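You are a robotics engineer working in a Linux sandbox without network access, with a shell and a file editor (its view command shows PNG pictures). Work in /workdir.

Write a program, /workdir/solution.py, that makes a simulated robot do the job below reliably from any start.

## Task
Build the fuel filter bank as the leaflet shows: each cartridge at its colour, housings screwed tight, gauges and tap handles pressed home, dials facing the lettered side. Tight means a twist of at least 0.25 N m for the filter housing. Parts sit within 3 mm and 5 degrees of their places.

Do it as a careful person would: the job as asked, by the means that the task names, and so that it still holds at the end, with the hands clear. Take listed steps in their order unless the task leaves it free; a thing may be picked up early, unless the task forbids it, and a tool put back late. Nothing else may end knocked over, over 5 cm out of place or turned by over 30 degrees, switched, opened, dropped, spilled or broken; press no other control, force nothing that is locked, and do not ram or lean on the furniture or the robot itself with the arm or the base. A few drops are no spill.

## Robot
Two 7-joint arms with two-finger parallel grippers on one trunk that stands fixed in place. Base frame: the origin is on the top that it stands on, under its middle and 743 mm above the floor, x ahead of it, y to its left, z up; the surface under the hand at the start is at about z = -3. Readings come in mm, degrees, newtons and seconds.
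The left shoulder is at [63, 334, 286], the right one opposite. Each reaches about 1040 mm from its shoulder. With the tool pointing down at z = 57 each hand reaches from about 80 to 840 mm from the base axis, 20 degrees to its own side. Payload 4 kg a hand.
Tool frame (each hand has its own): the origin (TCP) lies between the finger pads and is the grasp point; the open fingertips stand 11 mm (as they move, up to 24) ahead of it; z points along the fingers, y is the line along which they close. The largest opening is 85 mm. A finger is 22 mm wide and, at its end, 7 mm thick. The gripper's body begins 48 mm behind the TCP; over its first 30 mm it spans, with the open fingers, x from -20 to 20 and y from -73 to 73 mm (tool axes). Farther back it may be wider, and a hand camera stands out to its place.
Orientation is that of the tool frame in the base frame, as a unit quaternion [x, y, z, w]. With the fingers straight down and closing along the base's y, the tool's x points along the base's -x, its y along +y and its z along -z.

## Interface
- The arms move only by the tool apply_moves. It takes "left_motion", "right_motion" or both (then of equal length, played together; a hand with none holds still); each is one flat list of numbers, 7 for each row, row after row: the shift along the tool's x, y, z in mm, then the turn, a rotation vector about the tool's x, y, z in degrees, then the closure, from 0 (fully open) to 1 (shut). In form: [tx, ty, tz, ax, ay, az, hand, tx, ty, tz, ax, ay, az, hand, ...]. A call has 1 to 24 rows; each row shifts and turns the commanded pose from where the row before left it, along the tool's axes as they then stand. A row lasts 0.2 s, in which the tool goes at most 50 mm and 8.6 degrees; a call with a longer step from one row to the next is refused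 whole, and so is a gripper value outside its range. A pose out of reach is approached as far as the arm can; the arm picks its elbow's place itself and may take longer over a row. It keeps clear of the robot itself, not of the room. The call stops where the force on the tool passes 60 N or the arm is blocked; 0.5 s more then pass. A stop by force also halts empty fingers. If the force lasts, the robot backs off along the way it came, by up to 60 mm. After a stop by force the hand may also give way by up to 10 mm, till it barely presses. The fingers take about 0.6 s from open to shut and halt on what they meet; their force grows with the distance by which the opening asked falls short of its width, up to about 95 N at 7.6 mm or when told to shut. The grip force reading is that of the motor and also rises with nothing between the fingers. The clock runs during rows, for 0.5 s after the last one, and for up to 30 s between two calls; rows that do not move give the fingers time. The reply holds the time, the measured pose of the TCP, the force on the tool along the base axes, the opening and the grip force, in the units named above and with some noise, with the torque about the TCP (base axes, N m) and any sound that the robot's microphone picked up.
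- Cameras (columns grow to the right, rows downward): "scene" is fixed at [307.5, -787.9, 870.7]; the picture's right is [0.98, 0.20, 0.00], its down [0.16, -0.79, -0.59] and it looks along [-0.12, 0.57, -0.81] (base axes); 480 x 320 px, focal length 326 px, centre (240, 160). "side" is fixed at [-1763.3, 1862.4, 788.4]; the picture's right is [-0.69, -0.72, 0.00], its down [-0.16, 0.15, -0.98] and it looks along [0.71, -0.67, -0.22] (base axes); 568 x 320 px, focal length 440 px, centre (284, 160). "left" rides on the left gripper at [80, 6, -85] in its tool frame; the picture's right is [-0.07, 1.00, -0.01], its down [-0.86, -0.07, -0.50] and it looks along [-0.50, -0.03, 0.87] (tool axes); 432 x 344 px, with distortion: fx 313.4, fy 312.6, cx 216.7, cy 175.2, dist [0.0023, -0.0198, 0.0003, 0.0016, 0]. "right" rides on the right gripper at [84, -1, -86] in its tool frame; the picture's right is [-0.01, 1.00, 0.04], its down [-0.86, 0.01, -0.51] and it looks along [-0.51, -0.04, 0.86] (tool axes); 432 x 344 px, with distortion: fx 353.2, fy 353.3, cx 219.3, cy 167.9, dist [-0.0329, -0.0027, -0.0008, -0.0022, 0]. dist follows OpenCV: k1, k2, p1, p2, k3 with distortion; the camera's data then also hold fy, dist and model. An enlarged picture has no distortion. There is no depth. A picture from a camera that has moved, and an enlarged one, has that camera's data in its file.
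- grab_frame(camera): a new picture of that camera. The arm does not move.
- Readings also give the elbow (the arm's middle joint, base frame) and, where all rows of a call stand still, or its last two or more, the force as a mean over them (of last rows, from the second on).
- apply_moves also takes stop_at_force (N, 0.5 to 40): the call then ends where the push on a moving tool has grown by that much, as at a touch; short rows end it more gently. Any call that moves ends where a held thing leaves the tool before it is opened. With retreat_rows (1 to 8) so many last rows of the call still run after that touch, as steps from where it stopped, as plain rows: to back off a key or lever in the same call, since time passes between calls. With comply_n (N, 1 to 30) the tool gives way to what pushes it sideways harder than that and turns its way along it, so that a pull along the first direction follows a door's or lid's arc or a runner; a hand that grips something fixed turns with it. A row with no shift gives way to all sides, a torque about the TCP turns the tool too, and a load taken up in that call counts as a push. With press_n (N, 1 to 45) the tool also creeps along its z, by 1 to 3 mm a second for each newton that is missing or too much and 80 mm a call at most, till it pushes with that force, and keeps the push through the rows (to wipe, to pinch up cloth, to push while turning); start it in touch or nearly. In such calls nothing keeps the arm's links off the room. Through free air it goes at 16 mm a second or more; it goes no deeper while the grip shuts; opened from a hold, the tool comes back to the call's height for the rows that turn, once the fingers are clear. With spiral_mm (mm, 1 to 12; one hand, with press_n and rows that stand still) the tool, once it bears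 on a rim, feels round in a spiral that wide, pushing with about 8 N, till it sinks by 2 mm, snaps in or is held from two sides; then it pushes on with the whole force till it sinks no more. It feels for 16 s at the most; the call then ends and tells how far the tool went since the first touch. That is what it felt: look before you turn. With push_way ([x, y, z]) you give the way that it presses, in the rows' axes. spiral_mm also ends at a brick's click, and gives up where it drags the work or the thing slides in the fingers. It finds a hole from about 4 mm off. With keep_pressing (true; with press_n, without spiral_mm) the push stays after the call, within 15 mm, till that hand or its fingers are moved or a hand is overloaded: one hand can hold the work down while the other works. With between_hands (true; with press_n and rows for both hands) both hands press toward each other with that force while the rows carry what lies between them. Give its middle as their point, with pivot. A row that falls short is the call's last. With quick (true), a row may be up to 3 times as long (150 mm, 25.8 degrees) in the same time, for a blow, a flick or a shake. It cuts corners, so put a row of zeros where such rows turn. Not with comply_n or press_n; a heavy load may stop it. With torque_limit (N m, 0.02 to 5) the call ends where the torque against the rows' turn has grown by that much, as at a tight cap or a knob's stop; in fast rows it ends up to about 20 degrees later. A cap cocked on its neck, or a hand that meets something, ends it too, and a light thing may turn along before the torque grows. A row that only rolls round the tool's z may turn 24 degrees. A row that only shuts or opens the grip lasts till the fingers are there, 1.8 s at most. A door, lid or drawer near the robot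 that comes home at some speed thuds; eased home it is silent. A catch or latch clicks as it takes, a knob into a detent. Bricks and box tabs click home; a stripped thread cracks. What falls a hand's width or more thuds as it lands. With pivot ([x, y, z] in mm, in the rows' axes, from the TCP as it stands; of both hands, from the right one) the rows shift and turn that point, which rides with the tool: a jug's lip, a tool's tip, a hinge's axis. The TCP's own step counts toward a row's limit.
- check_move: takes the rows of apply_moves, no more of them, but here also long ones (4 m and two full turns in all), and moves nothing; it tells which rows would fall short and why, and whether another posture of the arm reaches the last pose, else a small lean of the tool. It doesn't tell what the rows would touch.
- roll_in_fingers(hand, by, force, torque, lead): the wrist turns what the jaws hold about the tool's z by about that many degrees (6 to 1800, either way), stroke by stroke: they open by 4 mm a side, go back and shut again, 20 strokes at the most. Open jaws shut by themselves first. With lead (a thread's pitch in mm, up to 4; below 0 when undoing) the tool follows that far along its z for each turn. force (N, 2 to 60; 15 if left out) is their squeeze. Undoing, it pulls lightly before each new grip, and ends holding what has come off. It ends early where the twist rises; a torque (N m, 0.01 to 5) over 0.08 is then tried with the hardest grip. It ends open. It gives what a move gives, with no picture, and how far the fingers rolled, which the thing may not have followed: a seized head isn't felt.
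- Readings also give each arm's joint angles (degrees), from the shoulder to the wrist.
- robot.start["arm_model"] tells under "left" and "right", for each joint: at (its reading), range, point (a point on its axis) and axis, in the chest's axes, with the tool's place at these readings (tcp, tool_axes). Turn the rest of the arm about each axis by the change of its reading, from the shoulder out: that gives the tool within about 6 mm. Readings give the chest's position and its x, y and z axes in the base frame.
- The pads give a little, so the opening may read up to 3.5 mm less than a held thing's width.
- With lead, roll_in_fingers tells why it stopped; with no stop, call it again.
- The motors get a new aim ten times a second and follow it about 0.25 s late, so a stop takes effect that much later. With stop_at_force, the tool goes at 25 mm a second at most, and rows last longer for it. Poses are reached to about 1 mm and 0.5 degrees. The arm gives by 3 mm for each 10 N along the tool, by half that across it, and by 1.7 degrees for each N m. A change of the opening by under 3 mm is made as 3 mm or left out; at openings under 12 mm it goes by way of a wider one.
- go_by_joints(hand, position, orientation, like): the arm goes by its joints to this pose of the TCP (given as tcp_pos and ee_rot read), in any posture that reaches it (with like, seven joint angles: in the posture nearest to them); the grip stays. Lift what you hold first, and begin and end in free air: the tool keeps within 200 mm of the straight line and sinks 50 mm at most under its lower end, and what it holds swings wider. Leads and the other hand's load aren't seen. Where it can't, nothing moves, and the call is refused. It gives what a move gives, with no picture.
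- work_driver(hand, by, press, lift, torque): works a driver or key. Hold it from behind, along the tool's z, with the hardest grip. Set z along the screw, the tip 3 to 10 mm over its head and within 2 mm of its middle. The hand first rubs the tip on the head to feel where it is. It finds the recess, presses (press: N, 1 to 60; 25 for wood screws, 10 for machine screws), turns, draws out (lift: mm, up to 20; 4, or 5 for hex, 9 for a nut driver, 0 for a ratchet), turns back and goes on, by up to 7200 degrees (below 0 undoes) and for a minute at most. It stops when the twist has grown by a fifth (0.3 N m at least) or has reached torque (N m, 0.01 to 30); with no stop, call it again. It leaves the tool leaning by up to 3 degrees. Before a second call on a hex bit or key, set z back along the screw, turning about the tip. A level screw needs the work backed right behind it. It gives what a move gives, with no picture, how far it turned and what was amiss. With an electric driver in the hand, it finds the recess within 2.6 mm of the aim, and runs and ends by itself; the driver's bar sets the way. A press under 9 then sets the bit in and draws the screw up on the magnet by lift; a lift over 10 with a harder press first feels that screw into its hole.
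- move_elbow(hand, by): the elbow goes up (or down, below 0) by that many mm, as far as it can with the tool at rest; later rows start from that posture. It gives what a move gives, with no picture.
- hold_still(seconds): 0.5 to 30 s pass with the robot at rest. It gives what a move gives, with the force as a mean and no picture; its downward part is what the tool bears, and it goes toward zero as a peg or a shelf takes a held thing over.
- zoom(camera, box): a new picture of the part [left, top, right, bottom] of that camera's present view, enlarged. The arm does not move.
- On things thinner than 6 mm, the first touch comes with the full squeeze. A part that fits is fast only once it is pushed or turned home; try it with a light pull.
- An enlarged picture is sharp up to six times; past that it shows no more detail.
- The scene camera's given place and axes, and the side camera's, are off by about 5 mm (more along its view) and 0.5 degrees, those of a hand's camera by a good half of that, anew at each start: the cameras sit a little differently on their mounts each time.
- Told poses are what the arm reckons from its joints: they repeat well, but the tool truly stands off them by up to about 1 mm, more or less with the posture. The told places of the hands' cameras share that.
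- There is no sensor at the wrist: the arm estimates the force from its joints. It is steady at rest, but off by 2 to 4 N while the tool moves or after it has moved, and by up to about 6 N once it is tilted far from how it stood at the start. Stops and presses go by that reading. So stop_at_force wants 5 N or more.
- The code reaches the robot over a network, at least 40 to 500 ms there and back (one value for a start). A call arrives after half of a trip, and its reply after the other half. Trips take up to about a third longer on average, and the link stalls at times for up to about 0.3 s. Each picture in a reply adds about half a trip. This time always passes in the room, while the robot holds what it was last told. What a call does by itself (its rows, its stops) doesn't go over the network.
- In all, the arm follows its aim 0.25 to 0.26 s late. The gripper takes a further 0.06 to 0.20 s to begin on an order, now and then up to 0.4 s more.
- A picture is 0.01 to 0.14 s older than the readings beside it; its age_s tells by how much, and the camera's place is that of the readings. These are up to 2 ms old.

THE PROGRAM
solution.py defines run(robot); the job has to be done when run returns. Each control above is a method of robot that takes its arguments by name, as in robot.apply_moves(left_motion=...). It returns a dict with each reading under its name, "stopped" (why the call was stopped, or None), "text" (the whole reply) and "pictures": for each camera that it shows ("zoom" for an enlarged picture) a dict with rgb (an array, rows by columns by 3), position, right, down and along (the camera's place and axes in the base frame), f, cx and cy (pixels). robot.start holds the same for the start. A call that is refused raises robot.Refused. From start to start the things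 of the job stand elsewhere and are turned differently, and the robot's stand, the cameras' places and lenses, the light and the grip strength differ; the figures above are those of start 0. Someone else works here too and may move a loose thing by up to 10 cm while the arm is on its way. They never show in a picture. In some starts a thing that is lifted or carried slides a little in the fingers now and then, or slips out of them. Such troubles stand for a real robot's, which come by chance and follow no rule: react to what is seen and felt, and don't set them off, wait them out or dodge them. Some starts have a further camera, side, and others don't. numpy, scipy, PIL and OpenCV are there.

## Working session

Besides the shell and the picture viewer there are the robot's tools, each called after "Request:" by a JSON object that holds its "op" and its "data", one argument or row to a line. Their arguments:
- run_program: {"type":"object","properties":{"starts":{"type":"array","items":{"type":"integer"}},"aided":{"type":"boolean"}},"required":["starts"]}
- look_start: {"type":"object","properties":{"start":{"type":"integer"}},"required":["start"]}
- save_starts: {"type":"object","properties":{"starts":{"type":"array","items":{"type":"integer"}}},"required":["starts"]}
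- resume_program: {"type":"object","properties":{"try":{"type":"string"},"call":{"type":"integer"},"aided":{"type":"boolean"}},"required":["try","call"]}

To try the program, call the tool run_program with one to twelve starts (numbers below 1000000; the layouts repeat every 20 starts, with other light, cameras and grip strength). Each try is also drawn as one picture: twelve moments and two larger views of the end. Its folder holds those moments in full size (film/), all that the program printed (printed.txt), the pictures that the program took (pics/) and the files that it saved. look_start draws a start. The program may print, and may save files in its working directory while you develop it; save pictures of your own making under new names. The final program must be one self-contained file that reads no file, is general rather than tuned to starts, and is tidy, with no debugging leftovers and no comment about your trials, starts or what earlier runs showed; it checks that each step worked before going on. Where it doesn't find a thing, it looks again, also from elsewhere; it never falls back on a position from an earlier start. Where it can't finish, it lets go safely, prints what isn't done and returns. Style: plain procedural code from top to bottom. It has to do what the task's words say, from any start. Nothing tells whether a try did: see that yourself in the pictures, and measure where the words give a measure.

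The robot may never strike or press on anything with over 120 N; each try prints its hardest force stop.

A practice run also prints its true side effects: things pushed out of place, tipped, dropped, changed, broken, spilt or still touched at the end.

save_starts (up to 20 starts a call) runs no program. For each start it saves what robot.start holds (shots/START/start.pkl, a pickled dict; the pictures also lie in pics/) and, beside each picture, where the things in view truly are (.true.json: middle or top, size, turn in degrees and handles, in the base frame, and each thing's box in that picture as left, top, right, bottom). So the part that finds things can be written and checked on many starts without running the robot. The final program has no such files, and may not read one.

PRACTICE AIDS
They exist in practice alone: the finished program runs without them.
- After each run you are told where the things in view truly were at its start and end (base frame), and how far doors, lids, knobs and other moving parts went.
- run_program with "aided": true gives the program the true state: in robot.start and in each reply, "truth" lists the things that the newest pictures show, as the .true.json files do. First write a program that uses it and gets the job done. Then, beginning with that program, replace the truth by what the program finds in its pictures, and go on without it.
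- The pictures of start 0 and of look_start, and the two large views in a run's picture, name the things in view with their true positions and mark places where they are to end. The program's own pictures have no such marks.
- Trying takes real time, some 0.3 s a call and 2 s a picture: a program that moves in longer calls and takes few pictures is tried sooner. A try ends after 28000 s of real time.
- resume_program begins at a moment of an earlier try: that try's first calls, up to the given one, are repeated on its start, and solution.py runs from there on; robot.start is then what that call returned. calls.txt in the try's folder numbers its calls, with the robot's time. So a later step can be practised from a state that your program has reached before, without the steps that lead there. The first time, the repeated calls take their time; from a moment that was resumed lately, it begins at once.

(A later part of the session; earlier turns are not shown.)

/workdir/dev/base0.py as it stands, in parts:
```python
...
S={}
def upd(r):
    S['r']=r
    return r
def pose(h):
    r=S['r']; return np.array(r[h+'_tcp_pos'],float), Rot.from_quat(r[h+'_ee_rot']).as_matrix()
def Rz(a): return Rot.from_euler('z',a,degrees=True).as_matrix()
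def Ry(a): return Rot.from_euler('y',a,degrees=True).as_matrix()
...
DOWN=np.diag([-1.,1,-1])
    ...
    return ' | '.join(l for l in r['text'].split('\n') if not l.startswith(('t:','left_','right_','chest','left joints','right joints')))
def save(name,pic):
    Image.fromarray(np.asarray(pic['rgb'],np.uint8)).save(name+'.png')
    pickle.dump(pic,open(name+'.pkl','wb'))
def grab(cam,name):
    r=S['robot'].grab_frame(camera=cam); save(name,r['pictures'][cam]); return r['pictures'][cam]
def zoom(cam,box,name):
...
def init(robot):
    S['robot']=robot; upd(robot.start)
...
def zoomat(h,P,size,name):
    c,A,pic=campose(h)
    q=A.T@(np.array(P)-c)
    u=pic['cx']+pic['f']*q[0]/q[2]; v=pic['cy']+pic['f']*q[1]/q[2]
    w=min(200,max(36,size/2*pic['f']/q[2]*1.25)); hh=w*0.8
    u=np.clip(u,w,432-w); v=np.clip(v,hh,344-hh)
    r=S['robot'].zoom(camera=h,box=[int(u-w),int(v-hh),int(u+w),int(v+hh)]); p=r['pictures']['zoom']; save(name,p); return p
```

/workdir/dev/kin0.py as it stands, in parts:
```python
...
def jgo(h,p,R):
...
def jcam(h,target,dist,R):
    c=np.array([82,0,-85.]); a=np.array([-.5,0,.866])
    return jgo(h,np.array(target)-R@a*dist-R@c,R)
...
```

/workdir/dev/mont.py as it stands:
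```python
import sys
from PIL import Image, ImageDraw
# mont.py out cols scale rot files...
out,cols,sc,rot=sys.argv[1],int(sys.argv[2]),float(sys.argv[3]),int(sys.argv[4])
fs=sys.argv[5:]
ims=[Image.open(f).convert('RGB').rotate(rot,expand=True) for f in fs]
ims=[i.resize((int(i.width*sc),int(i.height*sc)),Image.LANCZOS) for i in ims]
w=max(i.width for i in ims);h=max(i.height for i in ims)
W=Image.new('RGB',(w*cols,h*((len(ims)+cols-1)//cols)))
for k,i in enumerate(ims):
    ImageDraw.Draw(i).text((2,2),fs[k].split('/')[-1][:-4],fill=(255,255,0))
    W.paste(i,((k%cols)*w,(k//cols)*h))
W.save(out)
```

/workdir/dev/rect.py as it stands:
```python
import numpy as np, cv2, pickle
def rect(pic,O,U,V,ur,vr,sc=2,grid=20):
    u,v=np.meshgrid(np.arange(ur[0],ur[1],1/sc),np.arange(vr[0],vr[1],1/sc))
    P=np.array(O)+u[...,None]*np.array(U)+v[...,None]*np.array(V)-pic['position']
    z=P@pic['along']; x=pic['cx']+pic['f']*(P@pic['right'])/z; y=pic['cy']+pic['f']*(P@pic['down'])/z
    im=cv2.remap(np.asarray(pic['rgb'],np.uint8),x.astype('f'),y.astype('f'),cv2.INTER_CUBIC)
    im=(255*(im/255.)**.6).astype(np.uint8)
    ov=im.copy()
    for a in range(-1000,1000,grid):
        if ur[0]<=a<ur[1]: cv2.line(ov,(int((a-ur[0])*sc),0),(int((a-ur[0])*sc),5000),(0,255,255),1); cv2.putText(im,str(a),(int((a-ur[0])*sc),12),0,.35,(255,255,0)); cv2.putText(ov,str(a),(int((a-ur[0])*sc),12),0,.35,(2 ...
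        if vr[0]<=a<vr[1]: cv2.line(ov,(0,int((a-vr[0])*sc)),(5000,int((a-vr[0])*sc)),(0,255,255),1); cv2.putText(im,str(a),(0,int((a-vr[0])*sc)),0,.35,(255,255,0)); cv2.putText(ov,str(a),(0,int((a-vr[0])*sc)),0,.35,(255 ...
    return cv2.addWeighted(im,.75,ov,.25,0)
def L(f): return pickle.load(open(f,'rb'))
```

View /workdir/v/m.png

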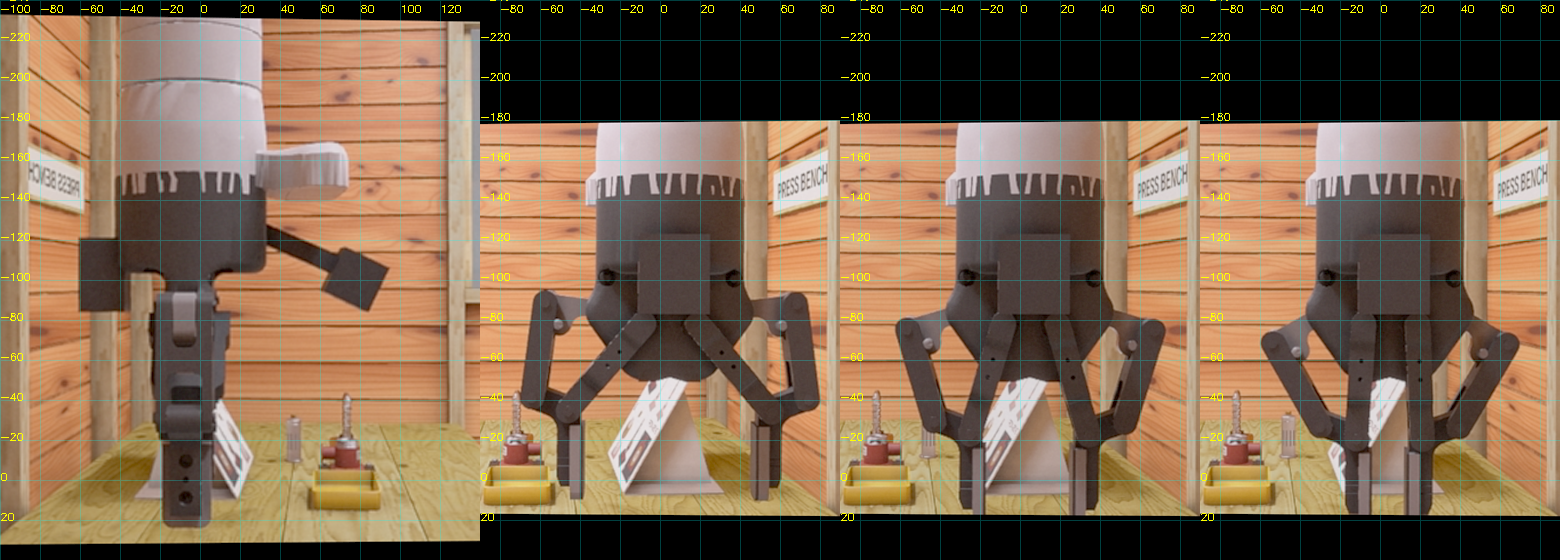

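View /workdir/v/m2.png

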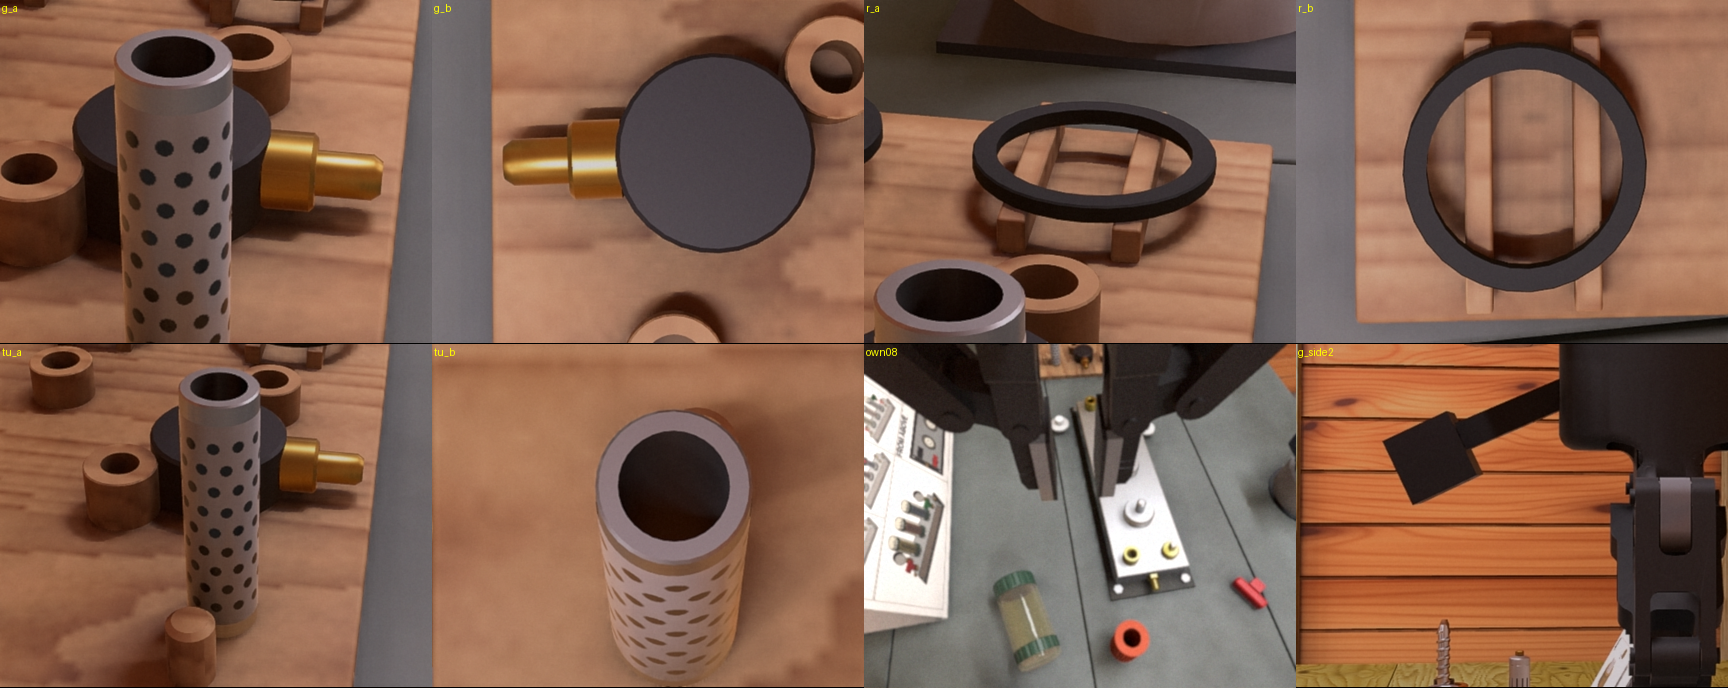

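```bash
cd /workdir; python3 - <<'EOF'
import sys; sys.path.insert(0,'dev')
from rect import *
from PIL import Image
ims=[]
for s in range(8,20):
    d=L(f'shots/{s}/start.pkl')
    im=np.array(d['pictures']['scene']['rgb'],np.uint8); cv2.putText(im,str(s),(5,20),0,.7,(255,255,0),2); ims.append(im)
Image.fromarray(np.vstack([np.hstack(ims[i:i+4]) for i in (0,4,8)])).save('v/m.png')
EOF
```

```text
(no output)
```

View /workdir/v/m.png

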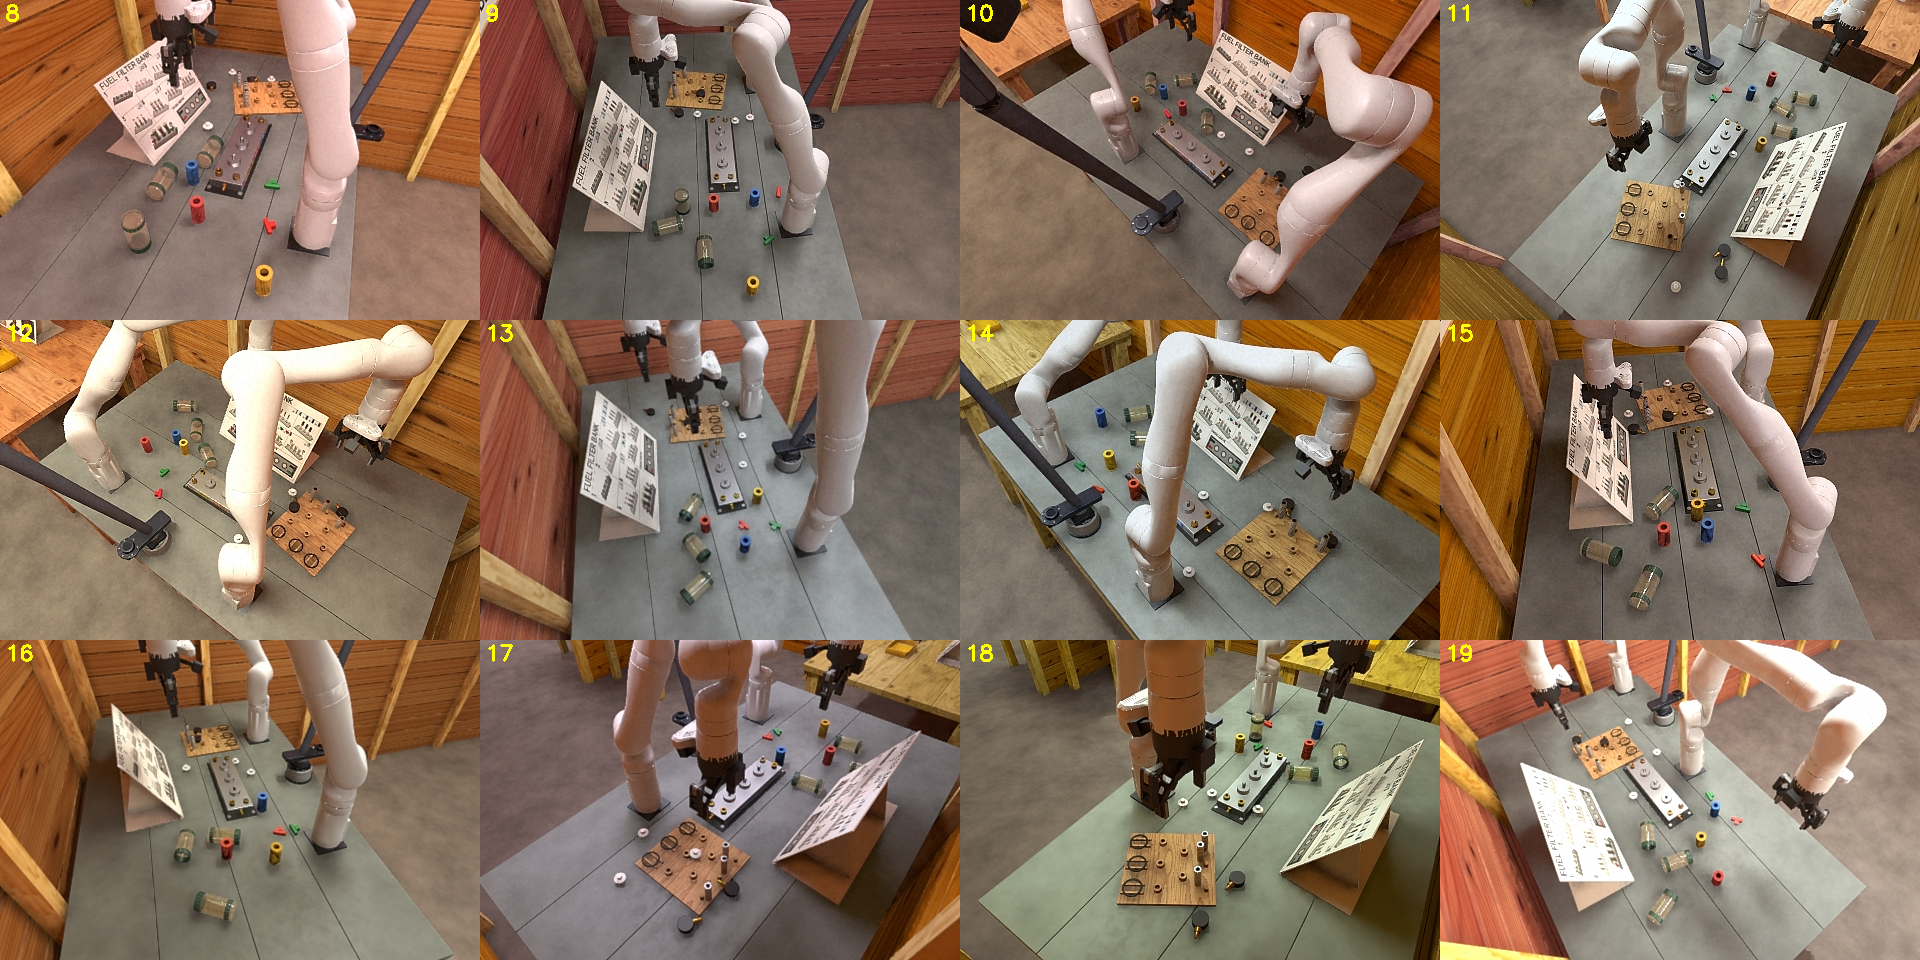

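```bash
cd /workdir; python3 - <<'EOF'
s=open('dev/base0.py').read()
s=s.replace("""def save(name,pic):
""","""def save(name,pic):
    pic['r']={k:v for k,v in S['r'].items() if k not in('pictures','truth')}
""")
s=s.replace("p=r['pictures']['zoom']; save(name,p); return p","p=r['pictures']['zoom']; p['hand']=h; save(name,p); return p")
s=s.replace("r=S['robot'].grab_frame(camera=cam); save","r=S['robot'].grab_frame(camera=cam); r['pictures'][cam]['hand']=cam; save")
open('dev/base0.py','w').write(s)
EOF
cat > dev/e1.py <<'EOF'
def run(robot):
    init(robot)
    pickle.dump(robot.start,open('start.pkl','wb'))
    C=np.array([268,-35,35.]); U=np.array([-.17,.985,0])
    for h,park in (('left',[350,450,300]),('right',[350,-450,300])):
        ys=[-150,-90,-30,30,90] if h=='left' else [180,120,60,0,-60]
        for k,y in enumerate(ys):
            tl=[25,10,30,5,20][k]
            if jcam(h,C,[330,300,400,300,330][k],Rz(y+180)@Ry(tl)@DOWN) is None: continue
            upd(robot.hold_still(seconds=.5))
            grab(h,f'{h}{k}_f')
            for j in (-1,1): zoomat(h,C+j*U*100,110,f'{h}{k}_z{j+1}')
            if k in(0,2):
                p,R=pose(h)
                for j in (-1,1): zoomat(h,p+R@[0,j*44,-5],42,f'{h}{k}_g{j+1}')
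        if h=='left':
            for k,(y,tl) in enumerate([(-170,0),(90,0)]):
                jcam(h,[560,0,100],520,Rz(y+180)@Ry(tl)@DOWN); upd(robot.hold_still(seconds=.5)); grab(h,f'leaf{k}')
            jcam(h,[0,0,100],520,Rz(20+180)@Ry(-15)@DOWN); upd(robot.hold_still(seconds=.5)); grab(h,f'pole0')
            jgo(h,park,Rz(180)@DOWN)
    for k,(y,tl) in enumerate([(0,30),(0,0),(-80,0)]):
        jcam(h,[290,-400,10],380,Rz(y+180)@Ry(tl)@DOWN); upd(robot.hold_still(seconds=.5)); grab(h,f'tray{k}')
    jcam(h,[0,0,100],520,Rz(-50+180)@Ry(-15)@DOWN); upd(robot.hold_still(seconds=.5)); grab(h,f'pole1')
EOF
cat dev/base0.py dev/kin0.py dev/e1.py > solution.py
```

```text
(no output)
```

Request:
{"op": "run_program", "data": {
  "starts": [0]
}}

```text
start 0: the program ran to its end; ended at 129 s after 79 calls; force stops 0; side effects: none; picture: runs/006_start0/film.png
truly, at the start (base frame, mm): seal ring middle [206.0, -330.0, 16.0], turned 70.0 degrees; core tube middle [360.0, -326.0, 39.0], turned -168.0 degrees; coarse cartridge middle [388.0, 305.0, 30.0], turned 51.0 degrees; end plug middle [220.0, -141.0, 10.0], turned -14.0 degrees; seal ring middle [207.0, -399.0, 16.0], turned 102.0 degrees; core tube middle [395.0, -404.0, 39.0], turned 104.0 degrees; medium cartridge middle [301.0, 187.0, 30.0], turned -146.0 degrees; end plug middle [475.0, -514.0, 10.0], turned 169.0 degrees; seal ring middle [202.0, -475.0, 16.0], turned 94.0 degrees; core tube middle [371.0, -479.0, 39.0], turned -7.0 degrees; fine cartridge middle [429.0, 239.0, 30.0], turned 20.0 degrees; end plug middle [360.0, -161.0, 10.0], turned -41.0 degrees; filter housing middle [308.0, 428.0, 47.0], turned -115.0 degrees; filter housing middle [556.0, 261.0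, 21.0], turned 138.0 degrees; filter housing middle [410.0, 153.0, 21.0], turned -70.0 degrees; pressure gauge middle [305.0, -328.0, 16.0], turned 2.0 degrees
truly, at the end (base frame, mm): seal ring middle [206.0, -330.0, 16.0], turned 70.0 degrees; core tube middle [360.0, -326.0, 39.0], turned -168.0 degrees; coarse cartridge middle [388.0, 305.0, 30.0], turned 51.0 degrees; end plug middle [220.0, -141.0, 10.0], turned -14.0 degrees; seal ring middle [207.0, -399.0, 16.0], turned 102.0 degrees; core tube middle [395.0, -404.0, 39.0], turned 104.0 degrees; medium cartridge middle [301.0, 187.0, 30.0], turned -146.0 degrees; end plug middle [475.0, -514.0, 10.0], turned 169.0 degrees; seal ring middle [202.0, -475.0, 16.0], turned 94.0 degrees; core tube middle [371.0, -479.0, 39.0], turned -7.0 degrees; fine cartridge middle [429.0, 239.0, 30.0], turned 20.0 degrees; end plug middle [360.0, -161.0, 10.0], turned -41.0 degrees; filter housing middle [308.0, 428.0, 47.0], turned -115.0 degrees; filter housing middle [556.0, 261.0, 21.0], turned 138.0 degrees; filter housing middle [410.0, 153.0, 21.0], turned -70.0 degrees; pressure gauge middle [305.0, -328.0, 16.0], turned 2.0 degrees
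14.  29.  51. -65.] dq [-1.2  0.1 -1.2 -0.1  0.   0.   0.3] fkerr [ 0.1 -0.   0.6] dt 6.3 None 
jgo left [313.  -9. 215.] err [ 0.2  0.1 -0.3] 0.25 q [ 57.  21.   0.  99.   6.  60. -90.] dq [-0.1  0.   0.2  0.1 -0.3 -0.1  0.4] fkerr [-0.2  0.  -0.2] dt 2.9 None 
jgo left [268. -26. 252.] err [ 0.5 -0.1 -0.1] 0.33 q [  66.   30.    0.   80.    8.   88. -157.] dq [ 1.3 -0.1  2.5  0.  -1.1 -0.2  1.2] fkerr [ 0.4 -0.1 -0.1] dt 4.6 None 
jgo left [385. -31. 465.] err [-0.6 -0.3 -0.3] 0.35 q [ 48.  27.   0.  41.  -0. 111. 122.] dq [-2.   0.1 -4.6  0.1  2.2 -0.2 -1.7] fkerr [ 0.4 -0.1 -0.1] dt 15.3 None 
NO IK left [560.   178.   465.32]
jgo left [250.  91. 407.] err [-0.1  0.7 -0.1] 0.16 q [ 38.   3.   0.  87. -13.  98. -59.] dq [ 2.8 -0.2  3.2  0.3 -0.2 -0.1  0.3] fkerr [ 0.2  0.2 -0.2] dt 9.9 None 
jgo left [350. 450. 300.] err [-0.4  0.6 -0.2] 0.43 q [-23.   2.   0. 106.  -0.  72.  23.] dq [16.9 -0.3 17.9  0.5 -0.7  0.1  0.8] fkerr [-0.4  0.1 -0.2] dt 5.0 None 
jgo right [278. -35. 252.] err [ 0.3 -0.1 -0.4] 0.27 q [ 40.  24.   0.  91. -16.  84. 144.] dq [ 0.1  0.1  0.2 -0.1 -0.   0.1 -0.2] fkerr [ 0.3  0.2 -0. ] dt 15.1 None 
jgo right [250.  -3. 219.] err [-0.4  0.6 -0.2] 0.09 q [ 52.  13.   0. 111. -12.  53.  75.] dq [ 2.2 -0.1  2.4  0.  -0.5  0.1  0.4] fkerr [0.4 0.  0.4] dt 5.3 None 
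jgo right [254. -60. 320.] err [-0.  -0.2 -0.4] 0.15 q [ 50. -16.   0. 125.  -8.  42.  15.] dq [-1.3  0.  -0.7 -0.  -1.1  0.2  1.4] fkerr [-0.4  0.3  0.3] dt 4.3 None 
jgo right [321. -35. 215.] err [-0.3  0.2  0. ] 0.37 q [ 51.  15.   0. 107.   5.  55. -54.] dq [ 1.4 -0.3  1.8  0.3 -0.7 -0.4  0.9] fkerr [ 0.2 -0.   0.4] dt 5.1 None 
jgo right [273. -43. 252.] err [ 0.1 -0.3 -0.1] 0.21 q [  67.   18.    0.   99.   16.   76. -133.] dq [ 0.5 -0.   0.5  0.1 -0.1 -0.1  0.3] fkerr [-0.6  0.2 -0.2] dt 5.2 None 
jgo right [ 261. -400.  275.] err [-0.2  0.   0. ] 0.26 q [-56. -30.   0. 140. -30.  56.  70.] dq [-1.6 -0.1 -0.7  0.1 -0.5  0.5  0.9] fkerr [-0.4  0.2 -0.5] dt 11.5 None 
jgo right [ 398. -400.  254.] err [0.5 0.4 0.2] 0.28 q [-12.   9.   0. 107.  -0.  64.  12.] dq [-0.6 -0.  -0.8  0.   0.3 -0.1 -0.4] fkerr [-0.2 -0.6 -0.2] dt 3.9 None 
jgo right [ 309. -506.  254.] err [-0.2 -0.1  0.2] 0.26 q [-35.   3.   0. 114.  -0.  63. -44.] dq [ 6.3 -0.2  6.8  0.2 -0.6  0.1  0.9] fkerr [-0.1  0.4 -0.1] dt 3.7 None 
jgo right [ 171. -204.  407.] err [-0.2  0.1  0.6] 0.22 q [ 22. -19.   0. 105. -14.  99. -73.] dq [ 0.2 -0.2  0.2  0.  -0.  -0.  -0.2] fkerr [-0.3 -0.1  0. ] dt 3.4 None
```

```bash
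cd /workdir; R=runs/006_start0; python3 dev/mont.py v/m.png 4 1 0 $R/{left0_f,left0_z0,left0_z2,right2_f,left0_g0,left0_g2,right2_g0,right2_g2,leaf0,pole0,pole1,tray1}.png
```

```text
(no output)
```

View /workdir/v/m.png

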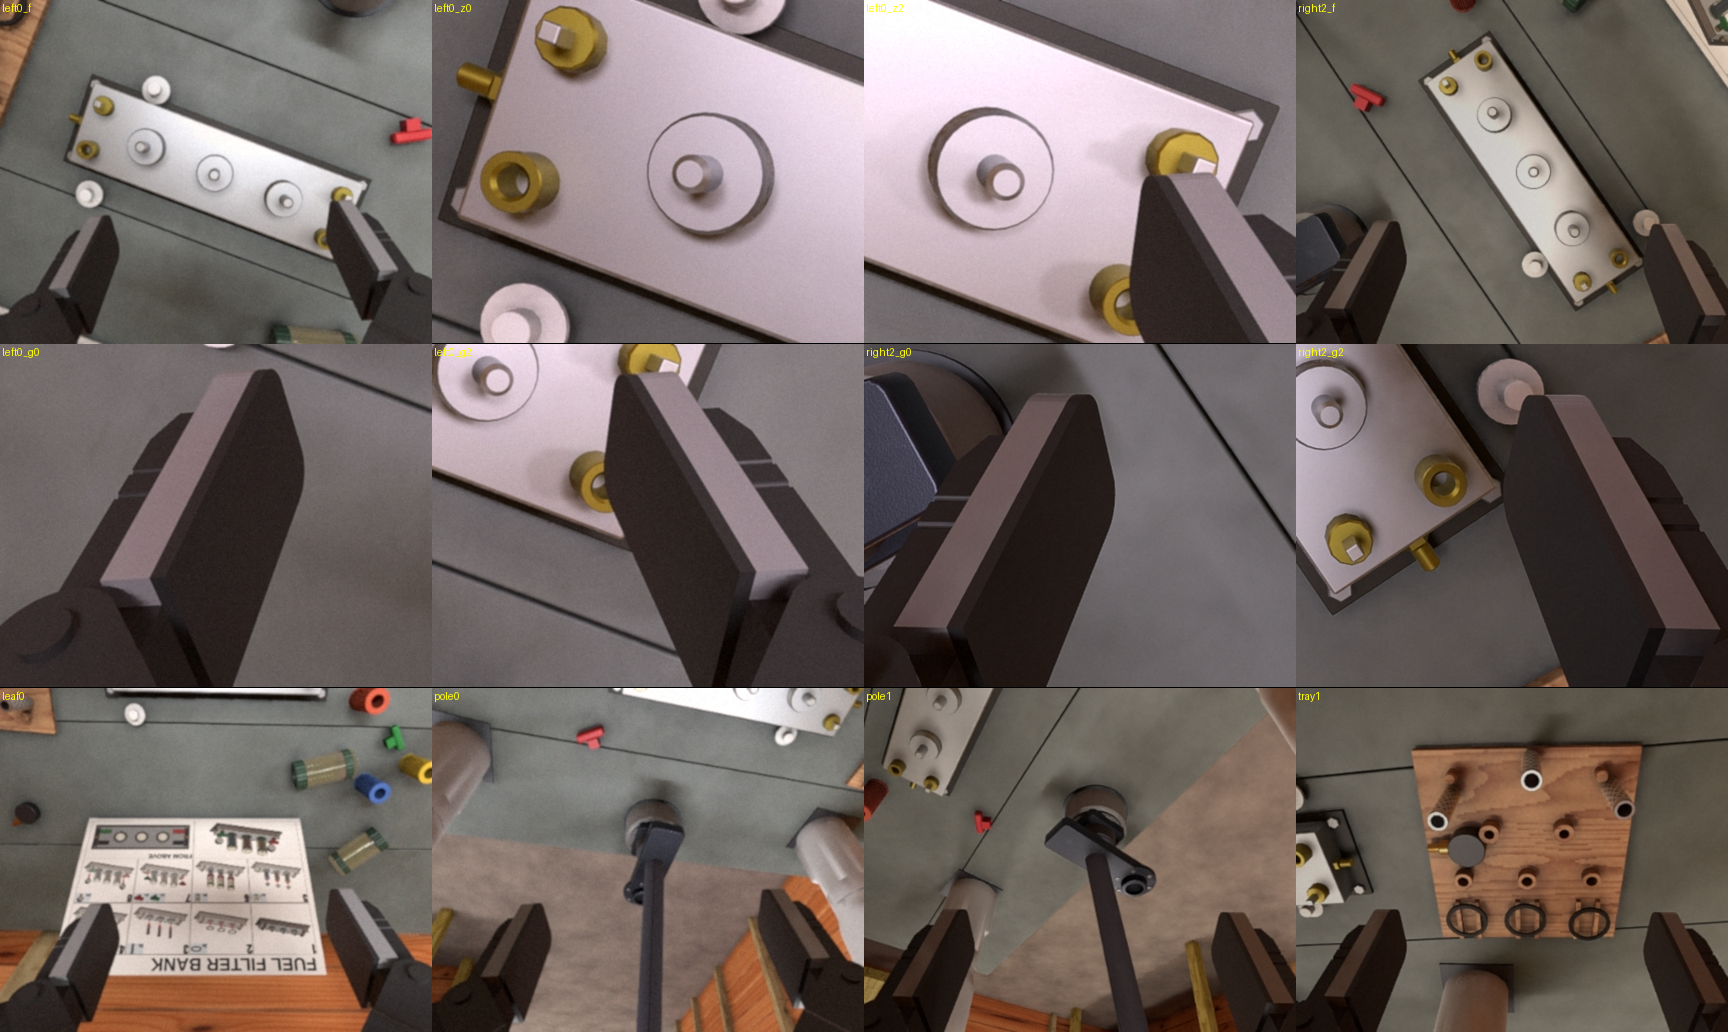

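```bash
cd /workdir; cat >> dev/rect.py <<'EOF'
def ray(pic,u,v):
    d=pic['along']+pic['right']*(u-pic['cx'])/pic['f']+pic['down']*(v-pic['cy'])/pic.get('fy',pic['f'])
    return pic['position'],d/np.linalg.norm(d)
def onz(pic,u,v,z):
    o,d=ray(pic,u,v); return o+d*(z-o[2])/d[2]
def tri(*obs):
    A=0;b=0
    for pic,u,v in obs:
        o,d=ray(pic,u,v); M=np.eye(3)-np.outer(d,d); A=A+M; b=b+M@o
    return np.linalg.solve(A,b)
EOF
python3 - <<'EOF'
import sys; sys.path.insert(0,'dev')
from rect import *
from PIL import Image
np.set_printoptions(precision=1,suppress=True)
R='runs/006_start0/'
l0,r2,lz,rg,p0,p1,lf=[L(R+n+'.pkl') for n in ['left0_f','right2_f','left0_z0','right2_g2','pole0','pole1','leaf0']]
b1=L('runs/002_start0/b_z1.pkl');b2=L('runs/002_start0/b_z2.pkl')
f=lambda x,y:(432-x/1.7,343-y/1.7)
print('socket out',tri((lz,514-432,183),(b1,*f(1243-734,159))))
print('stem out',tri((lz,548-432,33),(b1,*f(1330-734,250))))
print('pin out',tri((lz,689-432,174),(b1,*f(1118-734,196))))
print('boss out',tri((lz,705-432,172),(b1,*f(1102-734,240))))
print('corner out',tri((lz,458-432,213),(rg,1499-1296,483-344)))
print('pole foot',onz(p0,655-432,822-688,0),onz(p1,1095-864,812-688,0))
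print('pole low',tri((p0,653-432,862-688),(p1,1095-864,857-688)))
print('brk',tri((p0,640-432,897-688),(p1,1135-864,886-688)),tri((p0,665-432,824-688),(p1,1053-864,828-688)))
# pole direction
n=[np.cross(ray(p0,653-432,862-688)[1],ray(p0,657-432,1030-688)[1]),np.cross(ray(p1,1095-864,857-688)[1],ray(p1,1137-864,1030-688)[1])]
d=np.cross(*n); print(d/d[2]*1000)
a=onz(lf,91,819-688,-3);b=onz(lf,298,819-688,-3);print(a,b,np.linalg.norm(a-b))
for z in range(180,300,20):
    a=onz(lf,326,974-688,z); print(a,(a-b)@(onz(lf,91,819-688,-3)-b)/380)
for u in [(146,147),(214,173),(283,198)]: print(onz(l0,*u,44))
c=onz(l0,214,173,44); U=onz(l0,146,147,44)-onz(l0,283,198,44); U/=np.linalg.norm(U); V=np.cross([0,0,1],U); print(np.degrees(np.arctan2(U[1],U[0])))
a=rect(lz,[*c[:2],32],U,-V,(30,170),(-60,60),4,10)
t=L(R+'tray1.pkl'); cs=[onz(t,u-1296,v-688,7) for u,v in [(1413,750),(1641,746),(1615,937),(1441,936)]]; print(cs)
c=np.mean(cs,0); U=cs[1]-cs[0]; U/=np.linalg.norm(U); V=np.cross([0,0,1],U); print(c,np.degrees(np.arctan2(U[1],U[0])))
b=rect(t,c,U,-V,(-120,120),(-120,120),2,20)
Image.fromarray(np.hstack([a,b])).save('v/m.png')
EOF
```

```text
socket out [ 304.9 -166.8   47.6]
stem out [ 258.  -171.5   56.2]
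pin out [ 276.7 -114.2   64.4]
boss out [ 276.1 -114.1   46.3]
corner out [ 331.8 -200.2    2.9]
pole foot [ 7.2 -5.2  0. ] [3.1 2.8 0. ]
pole low [  3.    2.1 105.3]
brk [-77.9   2.4 115.9] [77.   4.6 95.2]
[-221.7  -47.2 1000. ]
[ 549.2 -245.1   -3. ] [508.2 142.   -3. ] 389.2331957911574
[715.  197.4 180. ] -34.185647829781544
[692.9 184.6 200. ] -23.530520721104523
[670.8 171.8 220. ] -12.875393612427489
[648.7 159.  240. ] -2.220266503750533
[626.6 146.2 260. ] 8.434860604926445
[604.5 133.4 280. ] 19.08998771360347
[ 275.9 -114.2   44. ]
[269.6 -40.3  44. ]
[261.9  34.6  44. ]
-84.61931461837307
[array([ 402.6, -290.5,    7. ]), array([ 404.5, -502.8,    7. ]), array([ 169.5, -508.5,    7. ]), array([ 167.9, -288.1,    7. ])]
[ 286.1 -397.5    7. ] -89.4921138790569
```

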